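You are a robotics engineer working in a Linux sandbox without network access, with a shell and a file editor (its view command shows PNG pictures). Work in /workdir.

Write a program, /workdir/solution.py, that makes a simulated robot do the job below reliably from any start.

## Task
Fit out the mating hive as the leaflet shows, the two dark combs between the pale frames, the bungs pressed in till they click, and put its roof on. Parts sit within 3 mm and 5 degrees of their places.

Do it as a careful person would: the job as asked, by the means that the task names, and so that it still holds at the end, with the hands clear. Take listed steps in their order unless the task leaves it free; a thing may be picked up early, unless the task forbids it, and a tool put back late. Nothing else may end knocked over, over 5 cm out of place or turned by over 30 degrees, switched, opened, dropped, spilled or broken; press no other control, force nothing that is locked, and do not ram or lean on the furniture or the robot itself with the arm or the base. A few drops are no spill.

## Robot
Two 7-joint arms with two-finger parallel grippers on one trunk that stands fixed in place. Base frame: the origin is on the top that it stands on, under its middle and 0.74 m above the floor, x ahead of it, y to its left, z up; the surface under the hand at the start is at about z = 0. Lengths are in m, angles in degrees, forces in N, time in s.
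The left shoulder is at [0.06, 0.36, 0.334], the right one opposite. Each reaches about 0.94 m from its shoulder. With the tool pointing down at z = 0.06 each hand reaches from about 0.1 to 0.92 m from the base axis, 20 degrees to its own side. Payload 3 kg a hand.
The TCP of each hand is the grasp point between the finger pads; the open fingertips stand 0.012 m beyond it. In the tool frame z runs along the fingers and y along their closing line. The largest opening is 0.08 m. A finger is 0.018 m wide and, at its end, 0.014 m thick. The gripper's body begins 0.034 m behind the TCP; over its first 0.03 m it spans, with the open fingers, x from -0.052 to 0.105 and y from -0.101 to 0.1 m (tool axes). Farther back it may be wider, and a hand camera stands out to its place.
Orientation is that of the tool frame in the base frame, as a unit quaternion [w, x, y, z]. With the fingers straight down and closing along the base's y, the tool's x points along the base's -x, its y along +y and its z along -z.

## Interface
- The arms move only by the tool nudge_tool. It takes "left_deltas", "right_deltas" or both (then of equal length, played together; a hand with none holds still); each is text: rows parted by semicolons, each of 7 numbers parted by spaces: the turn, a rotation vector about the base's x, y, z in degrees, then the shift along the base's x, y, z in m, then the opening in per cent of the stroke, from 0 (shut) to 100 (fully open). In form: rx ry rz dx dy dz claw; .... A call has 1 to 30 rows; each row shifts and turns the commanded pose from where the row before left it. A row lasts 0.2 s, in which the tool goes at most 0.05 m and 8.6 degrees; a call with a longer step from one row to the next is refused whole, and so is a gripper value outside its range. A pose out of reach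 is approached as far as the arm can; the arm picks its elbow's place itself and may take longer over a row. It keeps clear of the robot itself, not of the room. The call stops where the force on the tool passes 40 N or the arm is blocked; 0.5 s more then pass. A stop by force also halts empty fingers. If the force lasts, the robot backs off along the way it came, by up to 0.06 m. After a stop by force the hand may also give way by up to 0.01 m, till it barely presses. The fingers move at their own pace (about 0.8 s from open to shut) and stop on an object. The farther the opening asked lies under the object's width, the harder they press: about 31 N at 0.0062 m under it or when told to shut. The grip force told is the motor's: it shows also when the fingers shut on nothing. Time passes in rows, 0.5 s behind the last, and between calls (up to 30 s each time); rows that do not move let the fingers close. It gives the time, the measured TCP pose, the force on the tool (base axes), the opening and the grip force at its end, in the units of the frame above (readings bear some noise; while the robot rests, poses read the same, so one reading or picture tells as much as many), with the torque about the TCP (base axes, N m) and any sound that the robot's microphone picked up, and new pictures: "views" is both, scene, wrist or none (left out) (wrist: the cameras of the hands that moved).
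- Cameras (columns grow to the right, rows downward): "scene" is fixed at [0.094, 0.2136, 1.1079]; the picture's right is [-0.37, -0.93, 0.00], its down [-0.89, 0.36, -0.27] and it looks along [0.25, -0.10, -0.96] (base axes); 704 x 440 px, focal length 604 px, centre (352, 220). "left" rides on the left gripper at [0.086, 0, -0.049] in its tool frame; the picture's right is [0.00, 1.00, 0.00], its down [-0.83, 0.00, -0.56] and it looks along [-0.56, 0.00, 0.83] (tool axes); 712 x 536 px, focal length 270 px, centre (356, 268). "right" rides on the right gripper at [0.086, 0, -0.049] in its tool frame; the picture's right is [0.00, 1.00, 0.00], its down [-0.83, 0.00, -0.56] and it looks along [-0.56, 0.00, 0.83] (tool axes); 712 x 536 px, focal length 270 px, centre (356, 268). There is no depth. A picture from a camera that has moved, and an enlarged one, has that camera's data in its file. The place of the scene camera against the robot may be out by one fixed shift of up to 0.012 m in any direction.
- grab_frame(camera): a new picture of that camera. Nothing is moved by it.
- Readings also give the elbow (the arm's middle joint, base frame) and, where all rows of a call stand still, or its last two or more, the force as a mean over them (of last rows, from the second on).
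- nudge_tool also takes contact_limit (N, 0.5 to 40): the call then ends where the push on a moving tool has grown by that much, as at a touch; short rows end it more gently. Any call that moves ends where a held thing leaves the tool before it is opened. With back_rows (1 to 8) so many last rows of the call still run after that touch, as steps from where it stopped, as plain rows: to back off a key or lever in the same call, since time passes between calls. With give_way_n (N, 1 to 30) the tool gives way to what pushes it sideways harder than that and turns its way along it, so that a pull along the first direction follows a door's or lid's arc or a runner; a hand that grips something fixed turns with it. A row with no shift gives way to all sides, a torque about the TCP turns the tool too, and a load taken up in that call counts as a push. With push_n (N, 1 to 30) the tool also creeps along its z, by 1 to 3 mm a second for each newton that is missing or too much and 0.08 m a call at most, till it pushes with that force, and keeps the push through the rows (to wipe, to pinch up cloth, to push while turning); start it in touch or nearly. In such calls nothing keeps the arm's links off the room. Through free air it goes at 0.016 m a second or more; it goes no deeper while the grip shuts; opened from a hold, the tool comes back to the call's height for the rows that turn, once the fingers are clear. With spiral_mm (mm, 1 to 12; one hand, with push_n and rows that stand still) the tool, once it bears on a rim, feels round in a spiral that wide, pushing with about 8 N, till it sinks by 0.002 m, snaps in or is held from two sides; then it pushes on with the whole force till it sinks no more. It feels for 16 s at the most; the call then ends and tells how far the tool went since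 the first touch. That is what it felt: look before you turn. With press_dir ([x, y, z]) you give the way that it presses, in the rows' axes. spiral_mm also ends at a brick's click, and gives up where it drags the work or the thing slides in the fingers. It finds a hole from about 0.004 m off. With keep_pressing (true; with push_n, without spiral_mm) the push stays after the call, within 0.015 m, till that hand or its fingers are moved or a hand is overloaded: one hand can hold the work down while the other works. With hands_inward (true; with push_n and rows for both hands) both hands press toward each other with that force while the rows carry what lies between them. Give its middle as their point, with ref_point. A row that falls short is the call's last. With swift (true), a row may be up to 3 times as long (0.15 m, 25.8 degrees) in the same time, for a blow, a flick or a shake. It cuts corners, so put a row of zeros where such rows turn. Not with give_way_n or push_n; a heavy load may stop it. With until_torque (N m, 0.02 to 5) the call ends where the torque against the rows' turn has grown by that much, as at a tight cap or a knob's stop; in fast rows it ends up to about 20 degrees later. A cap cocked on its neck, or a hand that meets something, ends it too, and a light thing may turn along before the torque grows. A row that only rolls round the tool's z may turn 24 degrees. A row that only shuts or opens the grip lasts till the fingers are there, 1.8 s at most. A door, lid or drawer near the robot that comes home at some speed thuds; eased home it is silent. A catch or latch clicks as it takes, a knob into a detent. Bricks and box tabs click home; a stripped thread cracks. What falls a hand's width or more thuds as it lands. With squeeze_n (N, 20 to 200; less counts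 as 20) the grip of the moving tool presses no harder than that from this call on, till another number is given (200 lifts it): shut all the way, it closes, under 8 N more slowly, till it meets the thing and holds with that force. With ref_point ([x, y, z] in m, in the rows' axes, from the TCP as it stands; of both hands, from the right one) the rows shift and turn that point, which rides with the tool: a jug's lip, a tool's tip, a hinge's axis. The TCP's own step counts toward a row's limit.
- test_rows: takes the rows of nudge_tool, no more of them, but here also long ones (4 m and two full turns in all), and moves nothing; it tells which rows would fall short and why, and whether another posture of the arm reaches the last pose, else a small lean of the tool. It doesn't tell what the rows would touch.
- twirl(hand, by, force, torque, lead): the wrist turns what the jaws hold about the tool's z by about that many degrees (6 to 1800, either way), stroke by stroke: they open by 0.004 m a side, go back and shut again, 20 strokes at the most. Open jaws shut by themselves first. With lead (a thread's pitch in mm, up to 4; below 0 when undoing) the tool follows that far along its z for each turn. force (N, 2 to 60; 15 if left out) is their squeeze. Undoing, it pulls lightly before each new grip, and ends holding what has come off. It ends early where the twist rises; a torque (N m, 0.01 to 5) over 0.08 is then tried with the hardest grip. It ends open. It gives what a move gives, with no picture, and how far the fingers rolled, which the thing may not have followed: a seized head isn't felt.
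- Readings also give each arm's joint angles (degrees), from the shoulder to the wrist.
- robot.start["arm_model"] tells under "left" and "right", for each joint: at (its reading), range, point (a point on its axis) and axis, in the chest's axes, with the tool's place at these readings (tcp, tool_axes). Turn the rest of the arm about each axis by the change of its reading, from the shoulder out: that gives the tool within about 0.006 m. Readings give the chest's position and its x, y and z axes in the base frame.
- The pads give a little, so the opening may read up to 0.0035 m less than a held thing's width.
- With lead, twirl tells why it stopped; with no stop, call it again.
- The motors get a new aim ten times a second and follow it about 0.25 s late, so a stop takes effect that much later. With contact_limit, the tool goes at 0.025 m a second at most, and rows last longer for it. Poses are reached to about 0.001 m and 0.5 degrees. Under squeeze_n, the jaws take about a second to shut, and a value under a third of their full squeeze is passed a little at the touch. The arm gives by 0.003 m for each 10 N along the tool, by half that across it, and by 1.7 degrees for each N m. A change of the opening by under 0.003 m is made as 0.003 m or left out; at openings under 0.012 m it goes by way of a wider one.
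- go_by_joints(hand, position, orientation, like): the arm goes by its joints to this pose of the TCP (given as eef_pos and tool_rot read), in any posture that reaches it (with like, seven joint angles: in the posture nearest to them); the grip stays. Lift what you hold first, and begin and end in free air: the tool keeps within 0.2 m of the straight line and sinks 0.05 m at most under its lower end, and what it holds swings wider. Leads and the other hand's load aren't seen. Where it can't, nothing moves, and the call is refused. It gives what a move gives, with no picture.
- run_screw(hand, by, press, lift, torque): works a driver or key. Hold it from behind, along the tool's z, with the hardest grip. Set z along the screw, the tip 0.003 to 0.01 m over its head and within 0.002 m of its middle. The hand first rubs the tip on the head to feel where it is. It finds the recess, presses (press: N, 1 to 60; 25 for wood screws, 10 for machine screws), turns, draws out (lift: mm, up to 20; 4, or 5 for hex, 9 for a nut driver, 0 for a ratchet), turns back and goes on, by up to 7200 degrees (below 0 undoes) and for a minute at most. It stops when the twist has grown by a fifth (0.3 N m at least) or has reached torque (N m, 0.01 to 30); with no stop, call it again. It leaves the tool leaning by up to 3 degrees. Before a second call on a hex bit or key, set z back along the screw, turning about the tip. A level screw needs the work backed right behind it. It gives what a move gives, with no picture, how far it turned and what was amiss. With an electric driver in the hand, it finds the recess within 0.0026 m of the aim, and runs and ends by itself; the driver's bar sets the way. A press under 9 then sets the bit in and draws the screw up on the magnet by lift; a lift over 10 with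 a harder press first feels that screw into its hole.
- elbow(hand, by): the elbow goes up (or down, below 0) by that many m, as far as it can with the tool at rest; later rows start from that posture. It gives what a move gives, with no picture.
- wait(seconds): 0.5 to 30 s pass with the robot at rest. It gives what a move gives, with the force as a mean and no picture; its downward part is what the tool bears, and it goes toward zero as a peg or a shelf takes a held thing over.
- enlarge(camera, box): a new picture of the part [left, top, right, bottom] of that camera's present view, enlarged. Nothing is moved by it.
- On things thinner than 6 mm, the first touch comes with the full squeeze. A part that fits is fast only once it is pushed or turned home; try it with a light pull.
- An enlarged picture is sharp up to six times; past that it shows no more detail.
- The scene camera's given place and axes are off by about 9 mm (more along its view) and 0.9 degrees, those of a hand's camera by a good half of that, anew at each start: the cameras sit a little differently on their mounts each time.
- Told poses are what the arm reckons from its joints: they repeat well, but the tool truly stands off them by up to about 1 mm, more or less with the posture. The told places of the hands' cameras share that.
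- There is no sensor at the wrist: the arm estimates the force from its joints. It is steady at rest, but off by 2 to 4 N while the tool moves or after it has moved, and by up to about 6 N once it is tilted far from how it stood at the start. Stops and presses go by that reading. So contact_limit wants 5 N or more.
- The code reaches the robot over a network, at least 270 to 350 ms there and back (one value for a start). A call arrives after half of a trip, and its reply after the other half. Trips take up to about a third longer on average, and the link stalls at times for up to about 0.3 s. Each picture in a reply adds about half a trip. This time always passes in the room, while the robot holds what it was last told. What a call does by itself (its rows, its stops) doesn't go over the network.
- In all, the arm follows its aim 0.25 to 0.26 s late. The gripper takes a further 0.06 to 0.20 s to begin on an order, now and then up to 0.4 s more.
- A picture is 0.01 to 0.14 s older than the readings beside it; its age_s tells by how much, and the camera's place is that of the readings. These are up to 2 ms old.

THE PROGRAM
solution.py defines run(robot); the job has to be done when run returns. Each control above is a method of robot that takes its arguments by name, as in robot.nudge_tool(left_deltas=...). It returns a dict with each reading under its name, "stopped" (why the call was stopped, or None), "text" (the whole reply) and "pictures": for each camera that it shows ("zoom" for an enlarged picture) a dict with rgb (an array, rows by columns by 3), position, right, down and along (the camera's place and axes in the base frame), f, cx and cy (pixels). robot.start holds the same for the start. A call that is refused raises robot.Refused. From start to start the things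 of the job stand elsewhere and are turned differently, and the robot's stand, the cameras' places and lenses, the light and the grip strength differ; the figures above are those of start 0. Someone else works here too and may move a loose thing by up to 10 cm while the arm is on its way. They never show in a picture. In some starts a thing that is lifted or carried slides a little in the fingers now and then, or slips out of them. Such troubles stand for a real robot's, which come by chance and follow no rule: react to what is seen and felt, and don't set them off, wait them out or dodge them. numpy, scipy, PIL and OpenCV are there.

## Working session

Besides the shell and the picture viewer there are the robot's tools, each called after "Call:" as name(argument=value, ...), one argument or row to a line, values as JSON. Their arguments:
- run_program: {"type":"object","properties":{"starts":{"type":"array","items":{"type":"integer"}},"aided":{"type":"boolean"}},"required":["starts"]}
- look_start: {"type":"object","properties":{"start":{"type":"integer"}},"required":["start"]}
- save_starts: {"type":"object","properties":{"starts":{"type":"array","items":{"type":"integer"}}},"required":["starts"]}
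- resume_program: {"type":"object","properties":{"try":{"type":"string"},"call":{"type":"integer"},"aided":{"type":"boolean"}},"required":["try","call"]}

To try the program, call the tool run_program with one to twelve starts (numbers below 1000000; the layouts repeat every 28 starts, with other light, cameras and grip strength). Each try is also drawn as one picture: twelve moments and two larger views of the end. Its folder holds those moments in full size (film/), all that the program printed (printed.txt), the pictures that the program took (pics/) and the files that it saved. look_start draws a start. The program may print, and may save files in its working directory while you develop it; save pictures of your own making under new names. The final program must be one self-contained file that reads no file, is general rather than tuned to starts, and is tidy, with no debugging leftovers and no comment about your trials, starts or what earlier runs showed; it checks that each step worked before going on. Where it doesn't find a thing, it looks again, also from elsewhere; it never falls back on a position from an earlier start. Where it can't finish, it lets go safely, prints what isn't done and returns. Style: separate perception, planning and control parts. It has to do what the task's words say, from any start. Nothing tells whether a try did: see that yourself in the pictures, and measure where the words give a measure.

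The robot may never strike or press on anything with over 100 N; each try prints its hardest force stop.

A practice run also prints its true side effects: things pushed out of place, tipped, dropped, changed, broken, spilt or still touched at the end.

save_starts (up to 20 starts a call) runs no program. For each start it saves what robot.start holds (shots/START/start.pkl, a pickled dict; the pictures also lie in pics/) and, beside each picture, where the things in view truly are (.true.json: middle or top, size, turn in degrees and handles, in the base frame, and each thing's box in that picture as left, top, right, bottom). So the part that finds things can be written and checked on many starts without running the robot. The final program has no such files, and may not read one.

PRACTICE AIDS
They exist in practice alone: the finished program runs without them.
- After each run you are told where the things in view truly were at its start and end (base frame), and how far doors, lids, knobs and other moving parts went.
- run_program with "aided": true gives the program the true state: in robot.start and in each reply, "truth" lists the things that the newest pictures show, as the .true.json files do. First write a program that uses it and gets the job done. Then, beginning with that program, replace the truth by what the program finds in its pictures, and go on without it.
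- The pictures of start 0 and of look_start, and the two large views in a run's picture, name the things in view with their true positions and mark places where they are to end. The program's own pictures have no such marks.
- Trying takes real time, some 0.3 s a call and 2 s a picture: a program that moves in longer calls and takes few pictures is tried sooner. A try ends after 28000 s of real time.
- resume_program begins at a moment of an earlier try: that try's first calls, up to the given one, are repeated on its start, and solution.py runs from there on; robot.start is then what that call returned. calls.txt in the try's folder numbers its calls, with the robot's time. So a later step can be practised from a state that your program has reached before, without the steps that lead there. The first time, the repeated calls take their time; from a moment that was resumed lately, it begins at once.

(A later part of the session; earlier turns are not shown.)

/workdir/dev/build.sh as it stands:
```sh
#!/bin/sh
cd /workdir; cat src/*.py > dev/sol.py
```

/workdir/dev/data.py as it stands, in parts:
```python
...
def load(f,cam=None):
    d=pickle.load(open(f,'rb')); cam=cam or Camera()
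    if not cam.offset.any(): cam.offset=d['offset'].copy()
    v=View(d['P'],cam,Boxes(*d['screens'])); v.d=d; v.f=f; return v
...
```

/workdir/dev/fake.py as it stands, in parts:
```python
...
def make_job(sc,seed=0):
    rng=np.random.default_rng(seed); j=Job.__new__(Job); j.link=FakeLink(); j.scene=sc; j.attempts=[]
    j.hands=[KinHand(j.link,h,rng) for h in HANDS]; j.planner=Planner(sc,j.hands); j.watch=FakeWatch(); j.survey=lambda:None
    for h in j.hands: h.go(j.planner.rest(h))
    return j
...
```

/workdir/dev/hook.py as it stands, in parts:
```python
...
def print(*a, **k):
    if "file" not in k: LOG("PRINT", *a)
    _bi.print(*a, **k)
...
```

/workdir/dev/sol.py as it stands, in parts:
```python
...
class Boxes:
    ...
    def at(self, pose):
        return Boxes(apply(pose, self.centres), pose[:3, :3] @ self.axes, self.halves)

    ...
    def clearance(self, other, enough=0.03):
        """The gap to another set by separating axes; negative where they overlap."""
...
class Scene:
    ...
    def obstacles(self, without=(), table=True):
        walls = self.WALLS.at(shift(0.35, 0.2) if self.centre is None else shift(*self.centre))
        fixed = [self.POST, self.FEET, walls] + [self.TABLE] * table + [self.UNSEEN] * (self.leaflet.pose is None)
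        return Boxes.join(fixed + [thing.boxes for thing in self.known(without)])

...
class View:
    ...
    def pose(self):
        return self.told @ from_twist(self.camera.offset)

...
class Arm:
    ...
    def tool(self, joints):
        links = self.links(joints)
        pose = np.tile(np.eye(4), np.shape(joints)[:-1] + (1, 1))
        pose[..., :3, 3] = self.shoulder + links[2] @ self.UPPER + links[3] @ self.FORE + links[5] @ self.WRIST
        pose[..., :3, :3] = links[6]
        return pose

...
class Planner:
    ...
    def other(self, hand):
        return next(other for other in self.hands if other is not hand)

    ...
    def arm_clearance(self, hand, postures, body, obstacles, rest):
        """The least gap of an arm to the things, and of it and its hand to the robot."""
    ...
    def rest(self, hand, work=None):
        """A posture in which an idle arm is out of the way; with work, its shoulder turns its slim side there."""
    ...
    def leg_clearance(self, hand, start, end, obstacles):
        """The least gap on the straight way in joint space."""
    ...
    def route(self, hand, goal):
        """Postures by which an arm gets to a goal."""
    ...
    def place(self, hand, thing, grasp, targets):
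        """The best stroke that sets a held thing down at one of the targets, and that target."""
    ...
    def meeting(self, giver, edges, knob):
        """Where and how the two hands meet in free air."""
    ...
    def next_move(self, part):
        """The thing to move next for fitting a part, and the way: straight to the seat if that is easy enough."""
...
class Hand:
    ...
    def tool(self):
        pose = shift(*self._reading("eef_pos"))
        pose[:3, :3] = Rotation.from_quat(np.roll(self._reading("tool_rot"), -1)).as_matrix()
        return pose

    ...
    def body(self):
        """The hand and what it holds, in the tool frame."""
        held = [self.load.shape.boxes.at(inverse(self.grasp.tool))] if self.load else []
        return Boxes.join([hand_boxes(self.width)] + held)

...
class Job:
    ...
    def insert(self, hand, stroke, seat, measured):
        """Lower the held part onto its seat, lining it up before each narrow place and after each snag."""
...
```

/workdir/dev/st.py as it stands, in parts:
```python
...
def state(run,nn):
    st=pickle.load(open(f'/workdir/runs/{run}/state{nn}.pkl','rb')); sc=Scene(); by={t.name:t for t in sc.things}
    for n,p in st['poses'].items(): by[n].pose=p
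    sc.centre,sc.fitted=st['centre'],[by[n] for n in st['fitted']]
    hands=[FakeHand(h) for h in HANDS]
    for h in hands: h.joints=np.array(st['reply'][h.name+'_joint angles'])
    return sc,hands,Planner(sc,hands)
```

```bash
cd /workdir; cat dev/hook.py dev/lg.sh dev/sum.sh dev/st.py dev/fake.py dev/resume.sh; sh dev/sum.sh 021 | cut -c1-200
```

```text
# ---- development hook
import pickle as _pickle, time as _time
from PIL import Image as _Image
np.set_printoptions(precision=2, suppress=True, linewidth=200)
_LOG = open("log.txt", "w")
_COUNT = [0]
def LOG(*a):
    print(*a, file=_LOG, flush=True)
def _show(T):
    return f"{(T[:3,3]*1000).round(1)} {Rotation.from_matrix(T[:3,:3]).as_euler('xyz',degrees=True).round(2)}"
def _true_pose(t):
    n,c,yaw=t['name'],np.array(t['centre']),t['yaw']
    if n=='mating hive': return shift(c[0],c[1],0)@turn('z',yaw+90)@shift(.0175,0,0)
    if n=='entrance gate': return shift(*c)@turn('z',yaw+90)@turn('y',-t['tilt'])@shift(0.01,0,-.05)
    if n=='leaflet': return shift(c[0],c[1],0)@turn('z',yaw+90)@shift(-.0965,0,0)@turn('y',33)
    return shift(c[0],c[1],t['foot_top_z'][0])@turn('z',yaw+90)
_NAMES={'mating hive':['hive'],'frame rack':['rack'],'leaflet':['leaflet'],'entrance gate':['gate'],'queen excluder':['excluder'],'syrup feeder':['feeder'],'comb frame':['first comb','second comb'],'foundation frame':['first pale frame','second pale frame'],'crown board':['crown board'],'cork bung':['first bung','second bung'],'hive roof':['roof']}
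def _use_truth(sc,tr):
    by={t.name:t for t in sc.things}; used={}
    for t in sorted(tr,key=lambda t:t['centre'][1]):
        k=used.get(t['name'],0); used[t['name']]=k+1
        if k<len(_NAMES[t['name']]): by[_NAMES[t['name']][k]].pose=_true_pose(t)
_call = Link.call
def _logged(self, control, **k):
    _COUNT[0] += 1
    try:
        r = _call(self, control, **k)
    except Trouble as e:
        LOG(f"#{_COUNT[0]} REFUSED", e); raise
    h = k.get("hand") or k.get("camera") or ("left" if "left_deltas" in k else "right")
    if control in ("grab_frame", "enlarge"):
        LOG(f"#{_COUNT[0]} t={r['t']} {control} {h}")
    else:
        n = k.get(h + "_deltas", "").count(";") + 1
        extra = {a: b for a, b in k.items() if a not in ("hand", "position", "orientation", "like", "views", "left_deltas", "right_deltas")}
        snd = [l for l in r["text"].split("\n") if any(w in l.lower() for w in ("heard", "click", "thud", "reach", "short", "spiral", "left the", "sank", "felt"))]
        LOG(f"#{_COUNT[0]} t={r['t']} {control[:5]} {h[0]} n={n} {extra or ''} p={np.array(r[h+'_eef_pos'])*1000} F={np.array(r[h+'_force'])} M={np.array(r[h+'_torque'])} w={r[h+'_grip_width']*1000:.1f} {(r['stopped'] or '').replace('the force on the tool changed by as much as was asked','TOUCH').split('; the commanded')[0]} {[l for l in snd if l != r['stopped']] or ''}")
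    return r
Link.call = _logged
_View_init = View.__init__
def _saving(self, picture, camera, screens):
    _View_init(self, picture, camera, screens)
    self.tag = _COUNT[0]
    r = {k: v for k, v in _LINK[0].reply.items() if k not in ("pictures",)}
    _pickle.dump(dict(P=picture, reply=r, offset=camera.offset.copy(), screens=(screens.centres, screens.axes, screens.halves),
                      poses={t.name: t.pose for t in _SCENE[0].things}), open(f"v{_COUNT[0]:03d}.pkl", "wb"))
View.__init__ = _saving
_LINK, _SCENE = [None], [None]
_Link_init, _Scene_init = Link.__init__, Scene.__init__
def _li(self, robot): _Link_init(self, robot); _LINK[0] = self
def _si(self): _Scene_init(self); _SCENE[0] = self
Link.__init__, Scene.__init__ = _li, _si
import functools as _ft, builtins as _bi
def print(*a, **k):
    if "file" not in k: LOG("PRINT", *a)
    _bi.print(*a, **k)
def _rel(A, B):
    d = inverse(A) @ B
    return f"d={(d[:3,3]*1000).round(2)} r={Rotation.from_matrix(d[:3,:3]).as_rotvec(degrees=True).round(2)}"
_SHAPES = {id(v): k for k, v in list(globals().items()) if isinstance(v, Shape)}
_fit_edges, _QUIET = fit_edges, [0]
def fit_edges(shape, pose, views, screens, frame, sigma, search=True):
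    f = _fit_edges(shape, pose, views, screens, frame, sigma, search)
    if not _QUIET[0]:
        LOG(f"    fit {_SHAPES[id(shape)]} s={sigma[0]} sup={f.support:.2f} n={f.count} {_rel(pose, f.pose)} -> {_show(f.pose)}")
        _pickle.dump((_SHAPES[id(shape)], pose, f.pose, frame, sigma, (screens.centres, screens.axes, screens.halves), views[-1].camera.offset), open(f"v{views[-1].tag:03d}.fits", "ab"))
    return f
def _quiet(owner, name, after=None):
    f = getattr(owner, name) if owner else globals()[name]
    def g(*a, **k):
        _QUIET[0] += 1; t0 = _time.process_time()
        try: r = f(*a, **k)
        finally: _QUIET[0] -= 1
        if after: after(r, _time.process_time() - t0, *a)
        return r
    setattr(owner, name, g) if owner else globals().__setitem__(name, g)
_quiet(None, "calibrate", lambda r, t, cam, *a: LOG("  calib", _show(r), cam.offset * 1000))
_quiet(Search, "best", lambda r, t, s, *a: LOG(f"  best {_SHAPES[id(s.shape)]} sup={r.support:.2f} col={r.colour:.2f} n={r.count} {_show(r.pose)} {t:.1f}s"))
_quiet(Watch, "notice_changes", lambda r, t, *a: r and LOG("  changes", [x.name for x in r]))
def _plan_log(r, t, *a):
    thing, p = r
    if isinstance(p, Slide): LOG(f"PLAN slide {thing.name} {p.hand.name} cost {p.cost:.1f} {_rel(thing.pose, p.motion @ thing.pose)} {t:.1f}s")
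    else: LOG(f"PLAN {'fit' if p.final else 'relay'} {thing.name} {p.hand.name} cost {p.cost:.1f} tilt {np.degrees(np.arcsin(p.place.contact[2,0])):.0f} {'' if p.pick else 'FROM HAND'} {list(vars(p.grasp.hold).values())[:5]} {t:.1f}s")
_quiet(Planner, "next_move", _plan_log)
def _announce(name):
    f = getattr(Job, name)
    def g(*a, **k):
        LOG("STEP", name); return f(*a, **k)
    setattr(Job, name, g)
for _n in ("take", "hand_over", "insert", "press_home", "press_with_fingertips", "sits_right", "put_back", "stand_clear", "slide", "set_down", "preview_seat"):
    if hasattr(Job, _n): _announce(_n)
_do_step = Job.do_step
def _saved_step(self, part):
    if part in self.scene.fitted: return
    _pickle.dump(dict(poses={t.name: t.pose for t in self.scene.things}, centre=self.scene.centre, fitted=[t.name for t in self.scene.fitted], call=_COUNT[0], reply={k: v for k, v in self.link.reply.items() if k != 'pictures'},
                      hands=[(h.camera.offset, h.camera.table_colour, h.mount, h.aim, h.opening) for h in self.hands]), open(f"state{len(self.scene.fitted):02d}.pkl", "wb"))
    LOG(f"==== {part.name} (after call {_COUNT[0]})")
    return _do_step(self, part)
Job.do_step = _saved_step
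#!/bin/sh
# compact log
sed -E "s/ +/ /g; s/\[ /[/g; s/ \]/]/g; s/'contact_limit'/cl/; s/ M=\[[^]]*\]//; s/ -> .*//; s/t=[0-9.]+ //" "$1" | grep -v grab_frame
#!/bin/sh
# usage: sum.sh RUNNO -> odd events per start
cd /workdir; for d in runs/$1_start*; do python3 - $d <<'P'
import re,sys,numpy as np
d=sys.argv[1]; part=''; out=[]; n=''
for l in open(d+'/log.txt'):
    if l.startswith('===='): part=l.split('(')[0][5:].strip()
    if l.startswith('#'): n=l.split()[0]
    if l.startswith('PRINT') and 'fitted out' not in l: out.append(f"{n} {l[6:].strip()[:70]}")
    if '40 N' in l: out.append(f"{n} 40N in {part}")
    if 'thud' in l or 'REFUSED' in l: out.append(f"{n} {'thud' if 'thud' in l else 'refused'} {part}")
    m=re.search(r'fit (\w+) s=(2|8) sup=([\d.]+) n=(\d+) d=\[(.*?)\] r=\[(.*?)\]',l)
    if m and float(m[3])>.75 and np.linalg.norm(np.array(m[5].split(),float))>4: out.append(f"{n} slid {m[1]} {np.array(m[5].split(),float).round()}")
    if l.startswith('STEP insert'): k=0
    if 'TOUCH' in l and "8.0}" in l:
        k+=1
        if k==2: out.append(f"{n} snag {part}")
print(d[-9:],' | '.join(out)[:700])
P
done
from data import *
def state(run,nn):
    st=pickle.load(open(f'/workdir/runs/{run}/state{nn}.pkl','rb')); sc=Scene(); by={t.name:t for t in sc.things}
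    for n,p in st['poses'].items(): by[n].pose=p
    sc.centre,sc.fitted=st['centre'],[by[n] for n in st['fitted']]
    hands=[FakeHand(h) for h in HANDS]
    for h in hands: h.joints=np.array(st['reply'][h.name+'_joint angles'])
    return sc,hands,Planner(sc,hands)
# kinematic dry run of the whole job on the truth: finds route / planning troubles
from plan import *
import sol, io, contextlib
class FakeLink:
    def __init__(s): s.reply=dict(START); s.clicks=0
class KinHand(Hand):
    def __init__(s,link,name,rng):
        s.q=np.array(START[name+'_joint angles']); s.w=.08; s.rng=rng; s.link=link; s.name=name
        s.arm=Arm(START['arm_model'][name],np.array(START['chest position'])); s.moves=0
        s.side=np.sign(s.arm.shoulder[1]); s.camera=Camera(); s.mount=inverse(toolpose(START,name))@camera_pose(START['pictures'][name])
        s.aim,s.opening=s.tool,.08; s.load=s.grasp=s.origin=s.stroke=None
    tool=property(lambda s:s.arm.tool(s.q)); joints=property(lambda s:s.q); width=property(lambda s:s.w); holds_on=property(lambda s:True)
    def go(s,posture,tool=None):
        s.q=posture if tool is None else s.arm.follow(posture[None],[tool]*3)[0,-1]; s.aim=s.tool; s.moves+=1
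    def play(s,poses,**o):
        s.q=s.arm.follow(s.q[None],poses)[0,-1]; s.aim=poses[-1]; s.w=s.opening
        if (s.q<s.arm.limits[:,0]-1).any() or (s.q>s.arm.limits[:,1]+1).any(): print('LIMIT',s.name,s.q.round())
        if o.get('contact_limit')==5.0: s.q=s.arm.follow(s.q[None],[raised(s.aim,.006)])[0,-1]; s.aim=s.tool; return 'touch'
        if o.get('contact_limit')==24.0: s.link.clicks+=1
    def grip(s,thing,grasp): Hand.grip(s,thing,grasp); s.w=grasp.hold.width*MM
    def look(s,other): return None
class FakeWatch:
    def follow(s,*a): return True
    def notice_changes(s,*a): return []
    def steady_pose(s,thing,*a): return thing.pose
    def free_pose(s,shape,pose,*a): return pose
    def find(s,*a): return False
def make_job(sc,seed=0):
    rng=np.random.default_rng(seed); j=Job.__new__(Job); j.link=FakeLink(); j.scene=sc; j.attempts=[]
    j.hands=[KinHand(j.link,h,rng) for h in HANDS]; j.planner=Planner(sc,j.hands); j.watch=FakeWatch(); j.survey=lambda:None
    for h in j.hands: h.go(j.planner.rest(h))
    return j
def one(a):
    s,seed=a; rng=np.random.default_rng(seed); sc=full_scene(s); sc.centre=sc.centre*[1,1,0]
    if s==16: sc.gate.pose=shift(.469,-.018,.012)@turn('z',-13+90)@turn('y',90)@shift(.01,0,-.05)
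    if sc.leaflet.pose is None: sc.leaflet.pose=shift(*sc.centre)@shift(.313,0,0)@turn("y",33)
    for t in sc.things: t.pose=shift(*rng.normal(0,.0007,2))@t.pose@turn('z',rng.normal(0,.2))
    j=make_job(sc,seed); out=io.StringIO(); t0=time.time(); j.sits_right=lambda *a:True
    with contextlib.redirect_stdout(out): j.run()
    return f"{s} {time.time()-t0:.0f}s go={sum(h.moves for h in j.hands)} "+out.getvalue().replace('The hive is fitted out.','OK').replace('\n',' | ')[:600]
if __name__=='__main__':
    from multiprocessing import Pool
    seed=int(sys.argv[1])
    for r in Pool(2).imap(one,[(s,seed) for s in list(map(int,sys.argv[2:])) or range(28)]): print(r,flush=True)
#!/bin/sh
# usage: resume.sh RUN NN [extra.py] -> solution.py that goes on from state NN of a run; prints the call to resume from
cd /workdir
cat > /tmp/probe_resume.py <<EOP

_RUN, _STATE = "/workdir/runs/$1", "$2"
def resumed_job(robot):
    import glob
    st = _pickle.load(open(f"{_RUN}/state{_STATE}.pkl", "rb"))
    last = st.get("reply") or _pickle.load(open(f"{_RUN}/v{st['call']:03d}.pkl", "rb"))["reply"]
    class R:
        Refused = robot.Refused
        start = {**last, **{k: v for k, v in robot.start.items() if k != "pictures"}, "pictures": {h: dict(position=[0,0,0], right=[1,0,0], down=[0,1,0], along=[0,0,1]) for h in HANDS}}
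        def __getattr__(self, n): return getattr(robot, n)
    job = Job(R())
    _COUNT[0] = st["call"]
    by = {t.name: t for t in job.scene.things}
    for n, p in st["poses"].items(): by[n].pose = p
    job.scene.centre, job.scene.fitted = st["centre"], [by[n] for n in st["fitted"]]
    for h, (off, col, mount, aim, opening) in zip(job.hands, st["hands"]):
        h.camera.offset, h.camera.table_colour, h.mount, h.aim, h.opening = off, col, mount, aim, opening
    job.survey = lambda: None
    return job
def run(robot):
    resumed_job(robot).run()
EOP
cat /tmp/probe_resume.py $3 > /tmp/probe_all.py
sh dev/mk.sh /tmp/probe_all.py
python3 -c "import pickle;print('call',pickle.load(open('runs/$1/state$2.pkl','rb'))['call'])"
_start100 #293 snag first bung
_start102 
_start106 #26 gate: the leaflet is not where it was | #70 gate: the left arm has no clear way | #71 gate: the left arm has no clear way | #72 gate: the left arm has no clear way | #73 gate: the left a
_start111 #60 gate: the left arm has no clear way | #61 gate: the left arm has no clear way | #62 gate: the left arm has no clear way | #63 gate: the left arm has no clear way | #65 thud gate | #66 ga
1_start87 #140 slid COMB [ 0. -0. -7.] | #190 slid FOUNDATION [ -1.   1. -10.]
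1_start88 #61 slid GATE [-6. -0. -4.] | #115 feeder: the feeder is not where it was | #252 crown board: the crown board slipped out of the right hand | #270 slid CROWN [-0. -8. -4.]
1_start92 #96 feeder: the right arm has no clear way | #104 feeder: the right hand can't reach its aim | #112 feeder: the right hand can't reach its aim | #120 feeder: the right hand can't reach its a
1_start93 #79 gate: the left arm has no clear way | #80 gate: the left arm has no clear way | #81 gate: the left arm has no clear way | #82 gate: the left arm has no clear way | #82 gate: there is no 
1_start94 #59 gate: the left arm has no clear way | #60 gate: the left arm has no clear way | #61 gate: the left arm has no clear way | #62 gate: the left arm has no clear way | #72 gate: there is no 
1_start96 #45 gate: the left arm has no clear way | #46 gate: the left arm has no clear way | #47 gate: the left arm has no clear way | #48 gate: the left arm has no clear way | #58 gate: there is no 
1_start97 
1_start98 #24 gate: the right arm has no clear way | #26 gate: the right arm has no clear way | #107 thud feeder | #108 feeder: the feeder slipped out of the right hand | #128 feeder: the feeder isn't
```

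```bash
cd /workdir; sh dev/lg.sh runs/021_start96/log.txt | cut -c1-190 | awk '/==== gate/,0' | head -90
```

```text
==== gate (after call 22)
PLAN fit gate right cost 3.2 tilt -5 [(0, 0, 50), 90, 60, 12, 20] 0.8s
STEP take
#23 nudge r n=1 p=[543.7 -443.5 361.6] F=[0.8 2. 2.5] w=79.9 
#24 go_by r n=1 p=[533.2 -236.7 269.8] F=[0.2 0.1 1.9] w=79.9 
 fit GATE s=3 sup=0.99 n=106 d=[-0.11 -0.41 0.1] r=[0.18 0. 0.04]
#26 nudge r n=8 p=[532.1 -236.8 59.4] F=[0.3 1. 2.] w=79.9 
 fit GATE s=3 sup=0.98 n=128 d=[0.16 0.59 -0.39] r=[-0.04 -0. 0.01]
#28 nudge r n=12 {cl: 6.0} p=[533.5 -236.9 13.9] F=[-0.3 1.4 1.7] w=79.9 
#29 nudge r n=1 p=[533.6 -237. 13.9] F=[-0.2 1.2 2.2] w=59.2 
#30 nudge r n=4 p=[533.2 -237.2 44.2] F=[1. -0.1 -1.] w=59.2 
#31 nudge r n=8 p=[533. -237.4 270.4] F=[1.5 -1.3 0.3] w=59.2 
STEP hand_over
#32 nudge l n=1 p=[380.2 360.1 413.6] F=[1.4 1. 1.1] w=40.0 
#33 go_by r n=1 p=[419.8 -14.5 335.1] F=[1.6 1.1 1.2] w=59.2 
 fit GATE s=2 sup=0.83 n=83 d=[-0.41 0.58 0.41] r=[-0.15 0.06 -0.09]
#35 go_by l n=1 p=[420.1 87.9 408.2] F=[-0.1 1.7 0.9] w=40.0 
#36 nudge l n=1 p=[421. 72.3 396.] F=[-1.5 1.4 -0.1] w=40.0 
 fit GATE s=2 sup=0.88 n=152 d=[0.58 -0.08 -0.29] r=[-0.02 -0.55 0.02]
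#38 nudge l n=2 p=[420.9 49.5 376.2] F=[0.5 2.2 2.2] w=40.0 
 fit GATE s=2 sup=0.87 n=144 d=[-0.04 0.21 0.12] r=[0.02 -0.09 -0.06]
#40 nudge l n=9 {cl: 6.0} p=[421.5 26.9 355.9] F=[-1.6 1.7 3.4] w=40.0 
#41 nudge l n=1 p=[421.3 27.1 356.2] F=[-3.4 2.1 3.1] w=18.0 
#42 nudge r n=1 p=[420.1 -14.6 334.9] F=[1.3 1.2 1.4] w=79.9 
#43 nudge r n=4 p=[420.3 -29.9 361.6] F=[1.4 0.5 1.5] w=79.9 
#44 nudge r n=2 p=[420.2 -55.6 404.7] F=[1.1 1.6 2.5] w=79.9 
STEP insert
#45 go_by r n=1 p=[209.4 -705.6 584.1] F=[1.6 1.3 1.] w=79.9 
PRINT gate: the left arm has no clear way
PLAN fit gate left cost 5.4 tilt -5 FROM HAND [(-14, 0, 98.5), 90, 18, 17, 22] 0.0s
STEP insert
#46 go_by r n=1 p=[210.2 -705.2 584.4] F=[1.6 1.4 1.2] w=79.9 
PRINT gate: the left arm has no clear way
PLAN fit gate left cost 6.9 tilt -5 FROM HAND [(-14, 0, 98.5), 90, 18, 17, 22] 0.0s
STEP insert
#47 go_by r n=1 p=[210.2 -705.2 584.4] F=[1.8 1.3 1.] w=79.9 
PRINT gate: the left arm has no clear way
PLAN fit gate left cost 8.4 tilt -5 FROM HAND [(-14, 0, 98.5), 90, 18, 17, 22] 0.0s
STEP insert
#48 go_by r n=1 p=[210.2 -705.2 584.4] F=[1.8 1.4 1.1] w=79.9 
PRINT gate: the left arm has no clear way
STEP put_back
STEP set_down
#49 go_by r n=1 p=[380.6 -705.2 413.4] F=[0.3 0.5 2.7] w=79.9 
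#50 go_by l n=1 p=[640.6 311.9 270.3] F=[0.7 -0.5 0.3] w=18.0 
 fit GATE s=2 sup=0.87 n=105 d=[-0.58 0.81 0.3] r=[0.2 -0.01 0.16]
#52 nudge l n=1 p=[640.4 311.3 269.4] F=[0.8 -0.1 1.4] w=18.0 
#53 nudge l n=20 {cl: 6.0} p=[640.4 311.3 75.2] F=[1.4 -1.1 1.2] w=18.0 
#54 nudge l n=9 {cl: 6.0} p=[640.5 310.8 59.1] F=[-1.7 -1.4 5.9] w=18.0 
#55 nudge l n=1 p=[640.7 310.9 59.] F=[-1. -0.1 2.] w=40.0 
#56 nudge l n=4 p=[640.1 310.9 87.5] F=[2.2 0.8 0.] w=40.0 
#57 nudge l n=7 p=[639.9 311. 269.7] F=[1.1 0.1 0.9] w=40.0 
 fit GATE s=3 sup=0.53 n=166 d=[1.07 0.37 1.71] r=[-0.78 0.01 0.41]
 best GATE sup=1.00 col=0.72 n=130 [640.6 392.8 2.2] [-76.68 89.97 -166.5] 0.3s
PRINT gate: there is no way to take the gate to its seat
#59 go_by l n=1 p=[379.8 359.6 413.9] F=[0.3 -0.5 1.1] w=40.0 
#60 go_by r n=1 p=[415.3 -110.1 456.7] F=[0.5 -1.1 0.7] w=79.9 
 best GATE sup=0.90 col=0.58 n=207 [641.8 391.2 2.2] [-81.81 89.98 -173.39] 0.5s
PRINT gate: there is no way to take the gate to its seat
#62 go_by r n=1 p=[415.6 -109.9 456.6] F=[0.4 -0.9 1.5] w=79.9 
 best GATE sup=0.88 col=0.60 n=207 [642.6 390.8 2.3] [-4.6 89.98 -98.01] 0.5s
PRINT gate: there is no way to take the gate to its seat
PRINT Stopped: the gate could not be fitted.
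STEP stand_clear
#64 go_by r n=1 p=[381.3 -704.2 413.5] F=[0.7 -0.4 1.4] w=79.9 
PRINT Not done: gate, excluder, feeder, first comb, second comb, first pale frame, second pale frame, crown board, first bung, second bung, roof.
```

```bash
cd /workdir; cat dev/data.py dev/plan.py | head -90; cat dev/tab.py | head -30; python3 dev/tab.py | head -40
```

```text
from plan import *
def load(f,cam=None):
    d=pickle.load(open(f,'rb')); cam=cam or Camera()
    if not cam.offset.any(): cam.offset=d['offset'].copy()
    v=View(d['P'],cam,Boxes(*d['screens'])); v.d=d; v.f=f; return v
def start_of(f): return int(f.split('_start')[1].split('/')[0].split('_')[0])
def scene_of(v):
    s=start_of(v.f); full=full_scene(s%28); 
    if 'truth' in v.d['reply']:
        loose=true_scene(v.d['reply']['truth'])
        for a,b in zip(full.things,loose.things):
            if b.pose is not None: a.pose=b.pose
    if s%28==16 and full.parts[0].pose[2,3]<0.03: full.parts[0].pose=shift(.469,-.018,.012)@turn('z',-13+90)@turn('y',90)@shift(.01,0,-.05)
    return full
import sys; sys.path.insert(0,'/workdir/dev')
from dv import *
START=pickle.load(open('/workdir/shots/0/start.pkl','rb'))
def truth_of(s):
    T={}
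    for c in ['scene','left','right']:
        for t in json.load(open(f'/workdir/shots/{s%28}/pics/000_{c}.true.json'))['things']: T[(t['name'],tuple(t['centre']))]=t
    return list(T.values())
def true_pose(t):
    n,c,yaw=t['name'],np.array(t['centre']),t['yaw']
    if n=='mating hive': return shift(c[0],c[1],0)@turn('z',yaw+90)@shift(.0175,0,0)
    if n=='entrance gate': return shift(*c)@turn('z',yaw+90)@turn('y',-t['tilt'] if t['tilt']<85 else 90)@shift(0.01,0,-.05)
    if n=='leaflet': return shift(c[0],c[1],0)@turn('z',yaw+90)@shift(-.0965,0,0)@turn('y',33)
    return shift(c[0],c[1],t['foot_top_z'][0])@turn('z',yaw+90)
NAMES={'mating hive':['hive'],'frame rack':['rack'],'leaflet':['leaflet'],'entrance gate':['gate'],'queen excluder':['excluder'],'syrup feeder':['feeder'],'comb frame':['first comb','second comb'],'foundation frame':['first pale frame','second pale frame'],'crown board':['crown board'],'cork bung':['first bung','second bung'],'hive roof':['roof']}
def true_scene(tr):
    sc=Scene(); by={t.name:t for t in sc.things}; used={}
    for t in sorted(tr,key=lambda t:t['centre'][1]):
        k=used.get(t['name'],0); used[t['name']]=k+1
        if k<len(NAMES[t['name']]): by[NAMES[t['name']][k]].pose=true_pose(t)
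    if sc.hive.pose is not None: sc.centre=sc.hive.pose[:3,3]
    return sc
class FakeHand:
    def __init__(s,name):
        s.name=name; s.arm=Arm(START['arm_model'][name],np.array(START['chest position'])); s.joints=np.array(START[name+'_joint angles']); s.side=np.sign(s.arm.shoulder[1]); s.width=.08; s.load=None; s.body=hand_boxes(.08); s.mount=inverse(toolpose(START,name))@camera_pose(START['pictures'][name])
def tilt_of(T): return np.degrees(np.arcsin(T[2,0]))
def full_scene(s):
    tr=truth_of(s)
    if s==5: tr.append(dict(name='mating hive',centre=[.258,-0.1,.069],yaw=-90))
    if s==14: tr.append(dict(name='entrance gate',centre=[.158,.175,.004],yaw=-45,tilt=76))
    if s==19: tr.append(dict(name='crown board',centre=[.2,-.42,.013],yaw=0,foot_top_z=[0,.026]))
    if s==20: tr.append(dict(name='cork bung',centre=[.3,.3,.012],yaw=0,foot_top_z=[0,.023]))
    return true_scene(tr)
def desc(t): return f"{t.hand.name[0]} {t.cost:.1f} t{round(tilt_of(t.pick.contact))}"+(f" m{t.meeting.arrive.cost+t.meeting.leave.cost:.1f}" if t.meeting else '')
import signal
class Slow(Exception): pass
def _alarm(*a): raise Slow()
def play(sc,limit=40,verbose=4):
    hands=[FakeHand(h) for h in HANDS]; P=Planner(sc,hands); out=[]; signal.signal(signal.SIGALRM,_alarm)
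    for p in sc.parts:
        n=p.name.split()[-1][:4]
        for k in range(4 if p.pose is not None else 0):
            t0=time.time(); signal.alarm(limit); keep=[(t,t.pose) for t in sc.things]
            try: thing,t=P.next_move(p)
            except (Slow,Trouble) as e:
                for x,q in keep: x.pose=q
                out.append(f"{n} FAIL({type(e).__name__} {time.time()-t0:.0f}s)"); break
            finally: signal.alarm(0)
            dt=f" [{time.time()-t0:.0f}s]" if time.time()-t0>6 else ""
            if isinstance(t,Slide): out.append(f"{n}: slide {thing.name} {t.hand.name[0]} {t.cost:.1f} {((t.motion@thing.pose-thing.pose)[:2,3]*1e3).round()} {heading(t.motion[:,0]):.0f}{dt}"); thing.pose=t.motion@thing.pose
            elif not t.final: out.append(f"{n}: relay {thing.name} {desc(t)} {t.target[:2,3].round(2)}{dt}"); thing.pose=t.target
            else:
                if t.cost>verbose or k or dt or p.shape is GATE: out.append(n+' '+desc(t)+dt)
                break
        p.pose=sc.seats(p)[0]; sc.fitted.append(p)
    return ' | '.join(out)
def one(s):
    t0=time.time(); r=play(full_scene(s)); return f"{s} {time.time()-t0:.0f}s {r}"
if __name__=='__main__':
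    from multiprocessing import Pool
    for r in Pool(2).imap(one,list(map(int,sys.argv[1:])) or range(28)): print(r,flush=True)
import json,pickle,numpy as np
from PIL import Image
for s in range(28):
    T={}
    for c in ['scene','left','right']:
        for t in json.load(open(f'shots/{s}/pics/000_{c}.true.json'))['things']:
            T[(t['name'],tuple(t['centre']))]=t
    d=pickle.load(open(f'shots/{s}/start.pkl','rb'))
    print('==',s,'cam',d['pictures']['scene']['position'],d['pictures']['scene']['f'],d['pictures']['scene']['rgb'].shape,'L',d['left_eef_pos'],'R',d['right_eef_pos'],d['chest position'], d['pictures']['left']['f'], d['pictures']['left']['rgb'].shape)
    print('  '+' | '.join(f"{k[0].split()[0][:5]+k[0].split()[-1][:2]} {t['centre'][0]:.3f} {t['centre'][1]:.3f} {t['yaw']:.0f}" for k,t in sorted(T.items())))
ims=[Image.open(f'shots/{s}/pics/000_scene.png').resize((528,330)) for s in range(28)]
for k in range(3):
    M=Image.new('RGB',(528*3,330*4))
    for i,im in enumerate(ims[k*12:k*12+12]): M.paste(im,(528*(i%3),330*(i//3)))
    M.save(f'dev/m{k}.jpg',quality=88)
== 0 cam [0.094  0.2136 1.1079] 604.4 (440, 704, 3) L [0.4724, 0.508, 0.3603] R [0.5469, -0.0423, 0.3085] [-0.0, -0.0001, 0.3341] 270.5 (536, 712, 3)
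  combfr 0.500 0.354 -87 | combfr 0.502 0.314 -87 | corkbu 0.352 0.324 99 | corkbu 0.364 0.470 -153 | crownbo 0.188 -0.143 7 | entraga 0.601 0.079 1 | foundfr 0.495 0.434 -87 | foundfr 0.497 0.394 -87 | framera 0.501 0.334 -87 | hivero 0.524 -0.201 -91 | leaflle 0.734 0.100 -90 | matinhi 0.308 0.100 -90 | queenex 0.504 0.274 -87 | syrupfe 0.507 0.040 175
== 1 cam [0.0316 0.8299 0.8574] 470.2 (440, 704, 3) L [0.4613, 0.5184, 0.3842] R [0.6281, 0.0615, 0.2856] [0.0001, -0.0, 0.3341] 270.5 (536, 712, 3)
  combfr 0.502 0.542 -74 | combfr 0.513 0.504 -74 | corkbu 0.268 0.596 -8 | corkbu 0.279 0.493 -20 | crownbo 0.203 -0.086 -69 | entraga 0.509 0.287 102 | foundfr 0.479 0.619 -74 | foundfr 0.490 0.580 -74 | framera 0.507 0.523 -74 | hivero 0.511 -0.089 -97 | leaflle 0.737 0.215 -90 | matinhi 0.307 0.200 -90 | queenex 0.524 0.465 -74 | syrupfe 0.321 0.399 -88
== 2 cam [0.0294 0.8331 0.7433] 448.6 (440, 704, 3) L [0.552, 0.3988, 0.347] R [0.5211, -0.04, 0.3746] [0.0001, 0.0003, 0.334] 270.5 (536, 712, 3)
  combfr 0.497 0.257 -96 | combfr 0.501 0.297 -96 | corkbu 0.282 0.248 -65 | corkbu 0.363 0.339 -121 | crownbo 0.264 -0.298 -172 | entraga 0.307 0.498 114 | foundfr 0.506 0.337 -96 | foundfr 0.510 0.376 -96 | framera 0.499 0.277 -96 | hivero 0.518 -0.289 -86 | leaflle 0.734 0.000 -90 | matinhi 0.308 0.000 -90 | queenex 0.492 0.217 -96 | syrupfe 0.503 0.057 24
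== 3 cam [ 0.0952 -0.8425  0.8592] 403.6 (440, 704, 3) L [0.6104, 0.1014, 0.3503] R [0.503, -0.3113, 0.3817] [-0.0001, 0.0, 0.3339] 270.5 (536, 712, 3)
  combfr 0.485 0.105 -86 | combfr 0.488 0.065 -86 | corkbu 0.322 0.099 82 | corkbu 0.328 0.034 -101 | crownbo 0.195 -0.530 5 | entraga 0.304 0.250 59 | foundfr 0.479 0.184 -86 | foundfr 0.482 0.145 -86 | framera 0.486 0.085 -86 | hivero 0.512 -0.500 -90 | leaflle 0.738 -0.238 -90 | matinhi 0.308 -0.200 -90 | queenex 0.490 0.025 -86 | syrupfe 0.512 -0.264 -49
== 4 cam [-0.0319  0.0202  1.1326] 604.4 (440, 704, 3) L [0.4315, 0.3137, 0.3641] R [0.6076, -0.0663, 0.3082] [0.0, 0.0, 0.334] 270.5 (536, 712, 3)
  combfr 0.453 0.151 -92 | combfr 0.454 0.191 -92 | corkbu 0.269 0.139 -81 | corkbu 0.296 0.252 -92 | crownbo 0.241 -0.388 114 | entraga 0.577 -0.062 -17 | foundfr 0.456 0.231 -92 | foundfr 0.457 0.271 -92 | framera 0.453 0.171 -92 | hivero 0.513 -0.411 -95 | leaflle 0.734 -0.100 -90 | matinhi 0.308 -0.100 -90 | queenex 0.451 0.111 -92 | syrupfe 0.345 0.403 102
== 5 cam [0.0393 0.1477 1.1339] 390.4 (440, 704, 3) L [0.4508, 0.4246, 0.3777] R [0.6476, -0.0471, 0.3351] [-0.0, -0.0, 0.3342] 270.5 (536, 712, 3)
  combfr 0.443 0.198 -101 | combfr 0.450 0.238 -101 | corkbu 0.219 0.235 18 | corkbu 0.282 0.231 -95 | crownbo 0.232 -0.410 -108 | entraga 0.490 -0.002 -168 | foundfr 0.458 0.277 -101 | foundfr 0.466 0.316 -101 | framera 0.446 0.218 -101 | hivero 0.463 -0.205 -90 | leaflle 0.674 -0.098 -89 | queenex 0.435 0.159 -101 | syrupfe 0.110 0.121 156
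== 6 cam [-0.042   0.1944  0.9648] 460.8 (440, 704, 3) L [0.5783, 0.156, 0.3728] R [0.6235, -0.2774, 0.3749] [-0.0001, -0.0001, 0.3341] 270.5 (536, 712, 3)
  combfr 0.494 0.030 -90 | combfr 0.494 0.070 -90 | corkbu 0.256 0.173 -58 | corkbu 0.359 0.098 160 | crownbo 0.229 -0.552 -33 | entraga 0.595 -0.252 4 | foundfr 0.494 0.110 -90 | foundfr 0.494 0.150 -90 | framera 0.494 0.050 -90 | hivero 0.501 -0.517 -85 | leaflle 0.734 -0.200 -90 | matinhi 0.308 -0.200 -90 | queenex 0.495 -0.010 -90 | syrupfe 0.259 0.037 0
== 7 cam [ 0.0932 -0.9123  0.8584] 457.0 (440, 704, 3) L [0.6219, 0.1456, 0.2845] R [0.5456, -0.4125, 0.3335] [0.0, 0.0001, 0.334] 270.5 (536, 712, 3)
  combfr 0.484 0.059 -95 | combfr 0.488 0.099 -95 | corkbu 0.279 0.127 -50 | corkbu 0.368 0.215 -89 | crownbo 0.197 -0.514 10 | entraga 0.254 0.010 -116 | foundfr 0.492 0.139 -95 | foundfr 0.495 0.179 -95 | framera 0.486 0.079 -95 | hivero 0.518 -0.550 -87 | leaflle 0.726 -0.161 -91 | matinhi 0.308 -0.200 -90 | queenex 0.480 0.019 -95 | syrupfe 0.503 -0.265 130
== 8 cam [-0.0253  0.776   0.8504] 604.4 (440, 704, 3) L [0.3867, 0.4852, 0.3916] R [0.6016, 0.0381, 0.3007] [0.0001, -0.0001, 0.334] 270.5 (536, 712, 3)
  combfr 0.502 0.410 -117 | combfr 0.520 0.446 -117 | corkbu 0.240 0.419 -75 | corkbu 0.302 0.405 -124 | crownbo 0.208 -0.160 -11 | entraga 0.505 -0.007 174 | foundfr 0.538 0.482 -117 | foundfr 0.556 0.517 -117 | framera 0.511 0.428 -117 | hivero 0.514 -0.230 -96 | leaflle 0.734 0.100 -90 | matinhi 0.307 0.100 -90 | queenex 0.484 0.375 -117 | syrupfe 0.246 0.315 -95
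== 9 cam [-0.0056  0.2222  0.9721] 525.1 (440, 704, 3) L [0.5643, 0.0312, 0.364] R [0.5325, -0.355, 0.37] [0.0001, 0.0, 0.3338] 270.5 (536, 712, 3)
  combfr 0.474 0.081 -81 | combfr 0.480 0.041 -81 | corkbu 0.254 0.058 -32 | corkbu 0.335 -0.024 -97 | crownbo 0.194 -0.519 12 | entraga 0.552 -0.290 1 | foundfr 0.461 0.160 -81 | foundfr 0.467 0.120 -81 | framera 0.477 0.061 -81 | hivero 0.469 -0.553 -95 | leaflle 0.684 -0.250 -90 | matinhi 0.258 -0.250 -90 | queenex 0.486 0.002 -81 | syrupfe 0.437 -0.241 -156
== 10 cam [ 0.074  -0.0869  1.1162] 604.4 (440, 704, 3) L [0.5428, 0.0258, 0.3427] R [0.4656, -0.3972, 0.3189] [-0.0, 0.0, 0.3341] 270.5 (536, 712, 3)
  combfr 0.468 0.091 -74 | combfr 0.478 0.052 -74 | corkbu 0.275 0.028 -74 | corkbu 0.346 0.021 -90 | crownbo 0.243 -0.543 -79 | entraga 0.194 -0.010 167 | foundfr 0.446 0.168 -74 | foundfr 0.457 0.129 -74 | framera 0.473 0.071 -74 | hivero 0.469 -0.534 -87 | leaflle 0.684 -0.250 -90 | matinhi 0.258 -0.250 -90 | queenex 0.489 0.014 -74 | syrupfe 0.421 -0.251 172
== 11 cam [-8.000e-04  8.304e-01  6.741e-01] 464.5 (440, 704, 3) L [0.3716, 0.5245, 0.3469] R [0.4827, 0.0514, 0.3654] [0.0, -0.0002, 0.3339] 270.5 (536, 712, 3)
  combfr 0.504 0.442 -78 | combfr 0.512 0.403 -78 | corkbu 0.366 0.417 -87 | corkbu 0.371 0.510 122 | crownbo 0.174 -0.146 171 | entraga 0.270 0.493 -145 | foundfr 0.487 0.520 -78 | foundfr 0.496 0.481 -78 | framera 0.508 0.423 -78 | hivero 0.524 0.013 -90 | leaflle 0.737 0.132 -90 | matinhi 0.307 0.100 -90 | queenex 0.521 0.364 -78 | syrupfe 0.273 0.316 -91
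== 12 cam [-0.0456 -0.722   0.9748] 442.2 (440, 704, 3) L [0.4803, 0.0682, 0.3651] R [0.4088, -0.3225, 0.3613] [0.0001, 0.0001, 0.3343] 270.5 (536, 712, 3)
  combfr 0.473 0.039 -93 | combfr 0.475 0.079 -93 | corkbu 0.330 -0.015 -71 | corkbu 0.355 0.066 -94 | crownbo 0.228 -0.552 -70 | entraga 0.533 -0.235 -163 | foundfr 0.478 0.119 -93 | foundfr 0.480 0.159 -93 | framera 0.474 0.059 -93 | hivero 0.489 -0.539 -83 | leaflle 0.723 -0.292 -88 | matinhi 0.308 -0.250 -90 | queenex 0.471 -0.001 -93 | syrupfe 0.215 -0.038 -71
== 13 cam [0.0251 0.6812 0.6895] 467.9 (440, 704, 3) L [0.5751, 0.2904, 0.3504] R [0.5977, -0.1369, 0.3238] [-0.0, -0.0002, 0.334] 270.5 (536, 712, 3)
  combfr 0.531 0.174 -90 | combfr 0.531 0.214 -90 | corkbu 0.275 0.174 -105 | corkbu 0.316 0.108 -88 | crownbo 0.275 -0.451 -128 | entraga 0.303 0.358 126 | foundfr 0.531 0.254 -90 | foundfr 0.531 0.294 -90 | framera 0.531 0.194 -90 | hivero 0.521 -0.371 -88 | leaflle 0.734 -0.100 -90 | matinhi 0.308 -0.100 -90 | queenex 0.530 0.134 -90 | syrupfe 0.512 -0.051 79
== 14 cam [-0.0064  0.6905  0.6398] 509.4 (440, 704, 3) L [0.5299, 0.3639, 0.3167] R [0.4823, -0.0513, 0.3883] [-0.0, -0.0, 0.3339] 270.5 (536, 712, 3)
  combfr 0.475 0.223 -91 | combfr 0.476 0.263 -91 | corkbu 0.299 0.340 42 | corkbu 0.345 0.191 -116 | crownbo 0.239 -0.385 -92 | foundfr 0.477 0.303 -91 | foundfr 0.478 0.343 -91 | framera 0.476 0.243 -91 | hivero 0.444 -0.343 -86 | leaflle 0.676 -0.033 -88 | matinhi 0.258 -0.050 -90 | queenex 0.475 0.183 -91 | syrupfe 0.450 0.041 100
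== 15 cam [-0.0438  0.2092  1.0135] 581.9 (440, 704, 3) L [0.6206, 0.1554, 0.3869] R [0.4621, -0.3406, 0.337] [-0.0001, 0.0, 0.3339] 270.5 (536, 712, 3)
  combfr 0.457 0.058 -95 | combfr 0.461 0.097 -95 | corkbu 0.291 0.058 143 | corkbu 0.299 0.168 -118 | crownbo 0.180 -0.562 140 | entraga 0.461 -0.201 -86 | foundfr 0.464 0.137 -95 | foundfr 0.467 0.177 -95 | framera 0.459 0.078 -95 | hivero 0.468 -0.574 -85 | leaflle 0.684 -0.250 -90 | matinhi 0.258 -0.250 -90 | queenex 0.454 0.018 -95 | syrupfe 0.195 -0.002 -167
== 16 cam [0.0265 0.7197 0.7712] 538.7 (440, 704, 3) L [0.4559, 0.3593, 0.3557] R [0.4836, -0.0409, 0.3761] [-0.0001, -0.0001, 0.3341] 270.5 (536, 712, 3)
  combfr 0.506 0.315 -110 | combfr 0.520 0.352 -110 | corkbu 0.264 0.353 -93 | corkbu 0.373 0.231 -69 | crownbo 0.269 -0.227 0 | entraga 0.469 -0.018 -13 | foundfr 0.533 0.390 -110 | foundfr 0.547 0.428 -110 | framera 0.513 0.334 -110 | hivero 0.511 -0.347 -90 | leaflle 0.734 0.000 -90 | matinhi 0.308 0.000 -90 | queenex 0.493 0.277 -110 | syrupfe 0.548 -0.038 170
== 17 cam [0.1508 0.9372 0.4461] 500.8 (440, 704, 3) L [0.3209, 0.4652, 0.3846] R [0.5495, 0.1084, 0.3565] [0.0001, 0.0, 0.3341] 270.5 (536, 712, 3)
  combfr 0.471 0.376 -94 | combfr 0.474 0.416 -94 | corkbu 0.318 0.484 -139 | corkbu 0.345 0.368 -69 | crownbo 0.178 -0.175 87 | entraga 0.660 0.376 76 | foundfr 0.476 0.456 -94 | foundfr 0.479 0.496 -94 | framera 0.472 0.396 -94 | hivero 0.512 -0.200 -90 | leaflle 0.724 0.074 -88 | matinhi 0.307 0.100 -90 | queenex 0.468 0.336 -94 | syrupfe 0.486 0.090 -12
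== 18 cam [-0.0069  0.9578  0.4033] 533.0 (440, 704, 3) L [0.3391, 0.481, 0.3537] R [0.4845, 0.0206, 0.3242] [0.0, 0.0, 0.334] 270.5 (536, 712, 3)
  combfr 0.507 0.365 -93 | combfr 0.509 0.405 -93 | corkbu 0.260 0.510 -51 | corkbu 0.362 0.412 62 | crownbo 0.242 -0.163 168 | entraga 0.282 0.295 -100 | foundfr 0.512 0.445 -93 | foundfr 0.514 0.485 -93 | framera 0.508 0.385 -93 | hivero 0.519 -0.179 -91 | leaflle 0.731 0.079 -90 | matinhi 0.308 0.100 -90 | queenex 0.505 0.325 -93 | syrupfe 0.491 0.155 94
== 19 cam [-0.0703  0.8529  0.6911] 604.4 (440, 704, 3) L [0.4643, 0.5041, 0.3337] R [0.5991, -0.0223, 0.3351] [-0.0, 0.0001, 0.334] 270.5 (536, 712, 3)
  combfr 0.513 0.318 -89 | combfr 0.513 0.358 -89 | corkbu 0.255 0.310 -78 | corkbu 0.354 0.354 121 | entraga 0.480 0.008 90 | foundfr 0.512 0.398 -89 | foundfr 0.512 0.438 -89 | framera 0.513 0.338 -89 | hivero 0.501 -0.318 -78 | leaflle 0.734 0.000 -90 | matinhi 0.308 0.000 -90 | queenex 0.514 0.278 -89 | syrupfe 0.189 0.210 -66
```

```bash
cd /workdir/dev; sh build.sh; cat > /tmp/d96.py <<'E'
import sys; sys.path.insert(0,'/workdir/dev')
from fake import *
from st import state
for run in ['021_start96','021_start94','021_start106','021_start111']:
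    sc,hands,P=state(run,'00')
    if sc.gate.pose is None: continue
    j=make_job(sc); P=j.planner; L,R=j.hands
    g=sc.gate
    try: thing,plan=P.next_move(g)
    except Trouble as e: print(e); continue
    if isinstance(plan,Slide): print('slide'); g.pose=plan.motion@g.pose; thing,plan=P.next_move(g)
    print(run, sc.hive.pose[:3,3], plan.hand.name, plan.place.entry[:3,3], plan.place.contact[:3,3], plan.place.cost, plan.place.path[-1].round(), plan.place.rest.round())
    t=P.other(plan.hand); t.load,t.grasp,t.w=g,plan.meeting.grasp,.018; g.pose=None
    plan.hand.q=plan.place.rest; t.q=plan.meeting.arrive.path[0]
    obs=sc.obstacles([g]); goal=plan.place.path[-1]
    print(' goal room', P.leg_clearance(t,goal,goal,obs), 'body', t.body.at(t.arm.tool(goal)).clearance(obs),'arm',P.arm_clearance(t,goal[None],t.body,obs,plan.hand.q))
    try: print(len(P.route(t,goal)))
    except Trouble as e: print(e)
E
OMP_NUM_THREADS=1 python3 /tmp/d96.py
```

```text
021_start96 [ 0.3241 -0.2492 -0.0001] right [ 0.2189 -0.2495  0.27  ] [ 0.2189 -0.2495  0.1721] 3.632632114949158 [ 86.  17. -10. 106.  -2.  56.  78.] [ 25. -60. -41. 105. -41. 119.  45.]
 goal room 0.013108603747977274 body 0.03 arm 0.013108603747977274
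1
slide
021_start94 [ 0.2752 -0.2489  0.    ] right [ 0.17   -0.2487  0.1822] [ 0.17   -0.2487  0.1722] 5.788117942620478 [ 94.  23. -14. 112.   1.  45.  80.] [ 33. -66. -39. 105. -44. 125.  51.]
 goal room 0.007200016453228581 body 0.007200016453228581 arm 0.013580491197468708
2
slide
021_start106 [ 0.2756 -0.2498 -0.    ] right [ 0.1704 -0.2497  0.1822] [ 0.1704 -0.2497  0.1722] 5.745165796857755 [ 94.  23. -14. 112.   1.  45.  80.] [ 30. -64. -40. 106. -43. 123.  49.]
 goal room 0.007200016354344257 body 0.007200016354344257 arm 0.013935588149041181
2
slide
021_start111 [ 0.2748 -0.2494  0.0001] right [ 0.1696 -0.2498  0.1823] [ 0.1696 -0.2498  0.1723] 5.792191348448598 [ 91.  23. -11. 112.  -1.  45.  82.] [ 31. -64. -40. 104. -44. 123.  49.]
 goal room 0.0072000132858962874 body 0.0072000132858962874 arm 0.013594796724802127
2
```

```bash
cd /workdir; ls runs/021_start96 | head -60; sed -n 44,50p runs/021_start96/calls.txt | cut -c1-600; python3 - <<'E'
import pickle
for n in (41,39,37,34,51):
    try: r=pickle.load(open(f'/workdir/runs/021_start96/v{n:03d}.pkl','rb'))['reply']; print(n,r['left_joint angles'],r['right_joint angles'])
    except Exception as e: print(n,e)
E
```

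```text
calls.txt
film
film.png
log.txt
pics
printed.txt
solution.py
state00.pkl
v002.pkl
v004.pkl
v007.pkl
v009.pkl
v011.pkl
v013.pkl
v016.pkl
v018.pkl
v020.pkl
v022.pkl
v025.fits
v025.pkl
v027.fits
v027.pkl
v034.fits
v034.pkl
v037.fits
v037.pkl
v039.fits
v039.pkl
v051.fits
v051.pkl
v058.fits
v058.pkl
v061.pkl
v063.pkl
44 104.9 s nudge_tool
45 108.5 s go_by_joints
46 109.6 s go_by_joints
47 110.8 s go_by_joints
48 111.9 s go_by_joints
49 114.6 s go_by_joints
50 118.3 s go_by_joints
41 [Errno 2] No such file or directory: '/workdir/runs/021_start96/v041.pkl'
39 [41.3, -23.9, -9.6, 146.2, 59.5, 44.3, -98.9] [48.9, -16.1, -9.3, 141.9, 34.2, 38.6, -74.7]
37 [38.9, -27.4, -10.7, 146.2, 54.9, 48.4, -95.8] [48.9, -16.1, -9.3, 141.9, 34.2, 38.6, -74.6]
34 [-1.6, -44.0, 1.2, 145.8, 0.8, 78.3, -0.7] [49.0, -16.0, -9.5, 141.8, 34.4, 38.9, -75.3]
51 [28.4, 20.8, -9.7, 106.6, -48.4, 80.7, -50.4] [-41.0, -16.1, -5.6, 123.9, -1.5, 72.2, 1.2]
```

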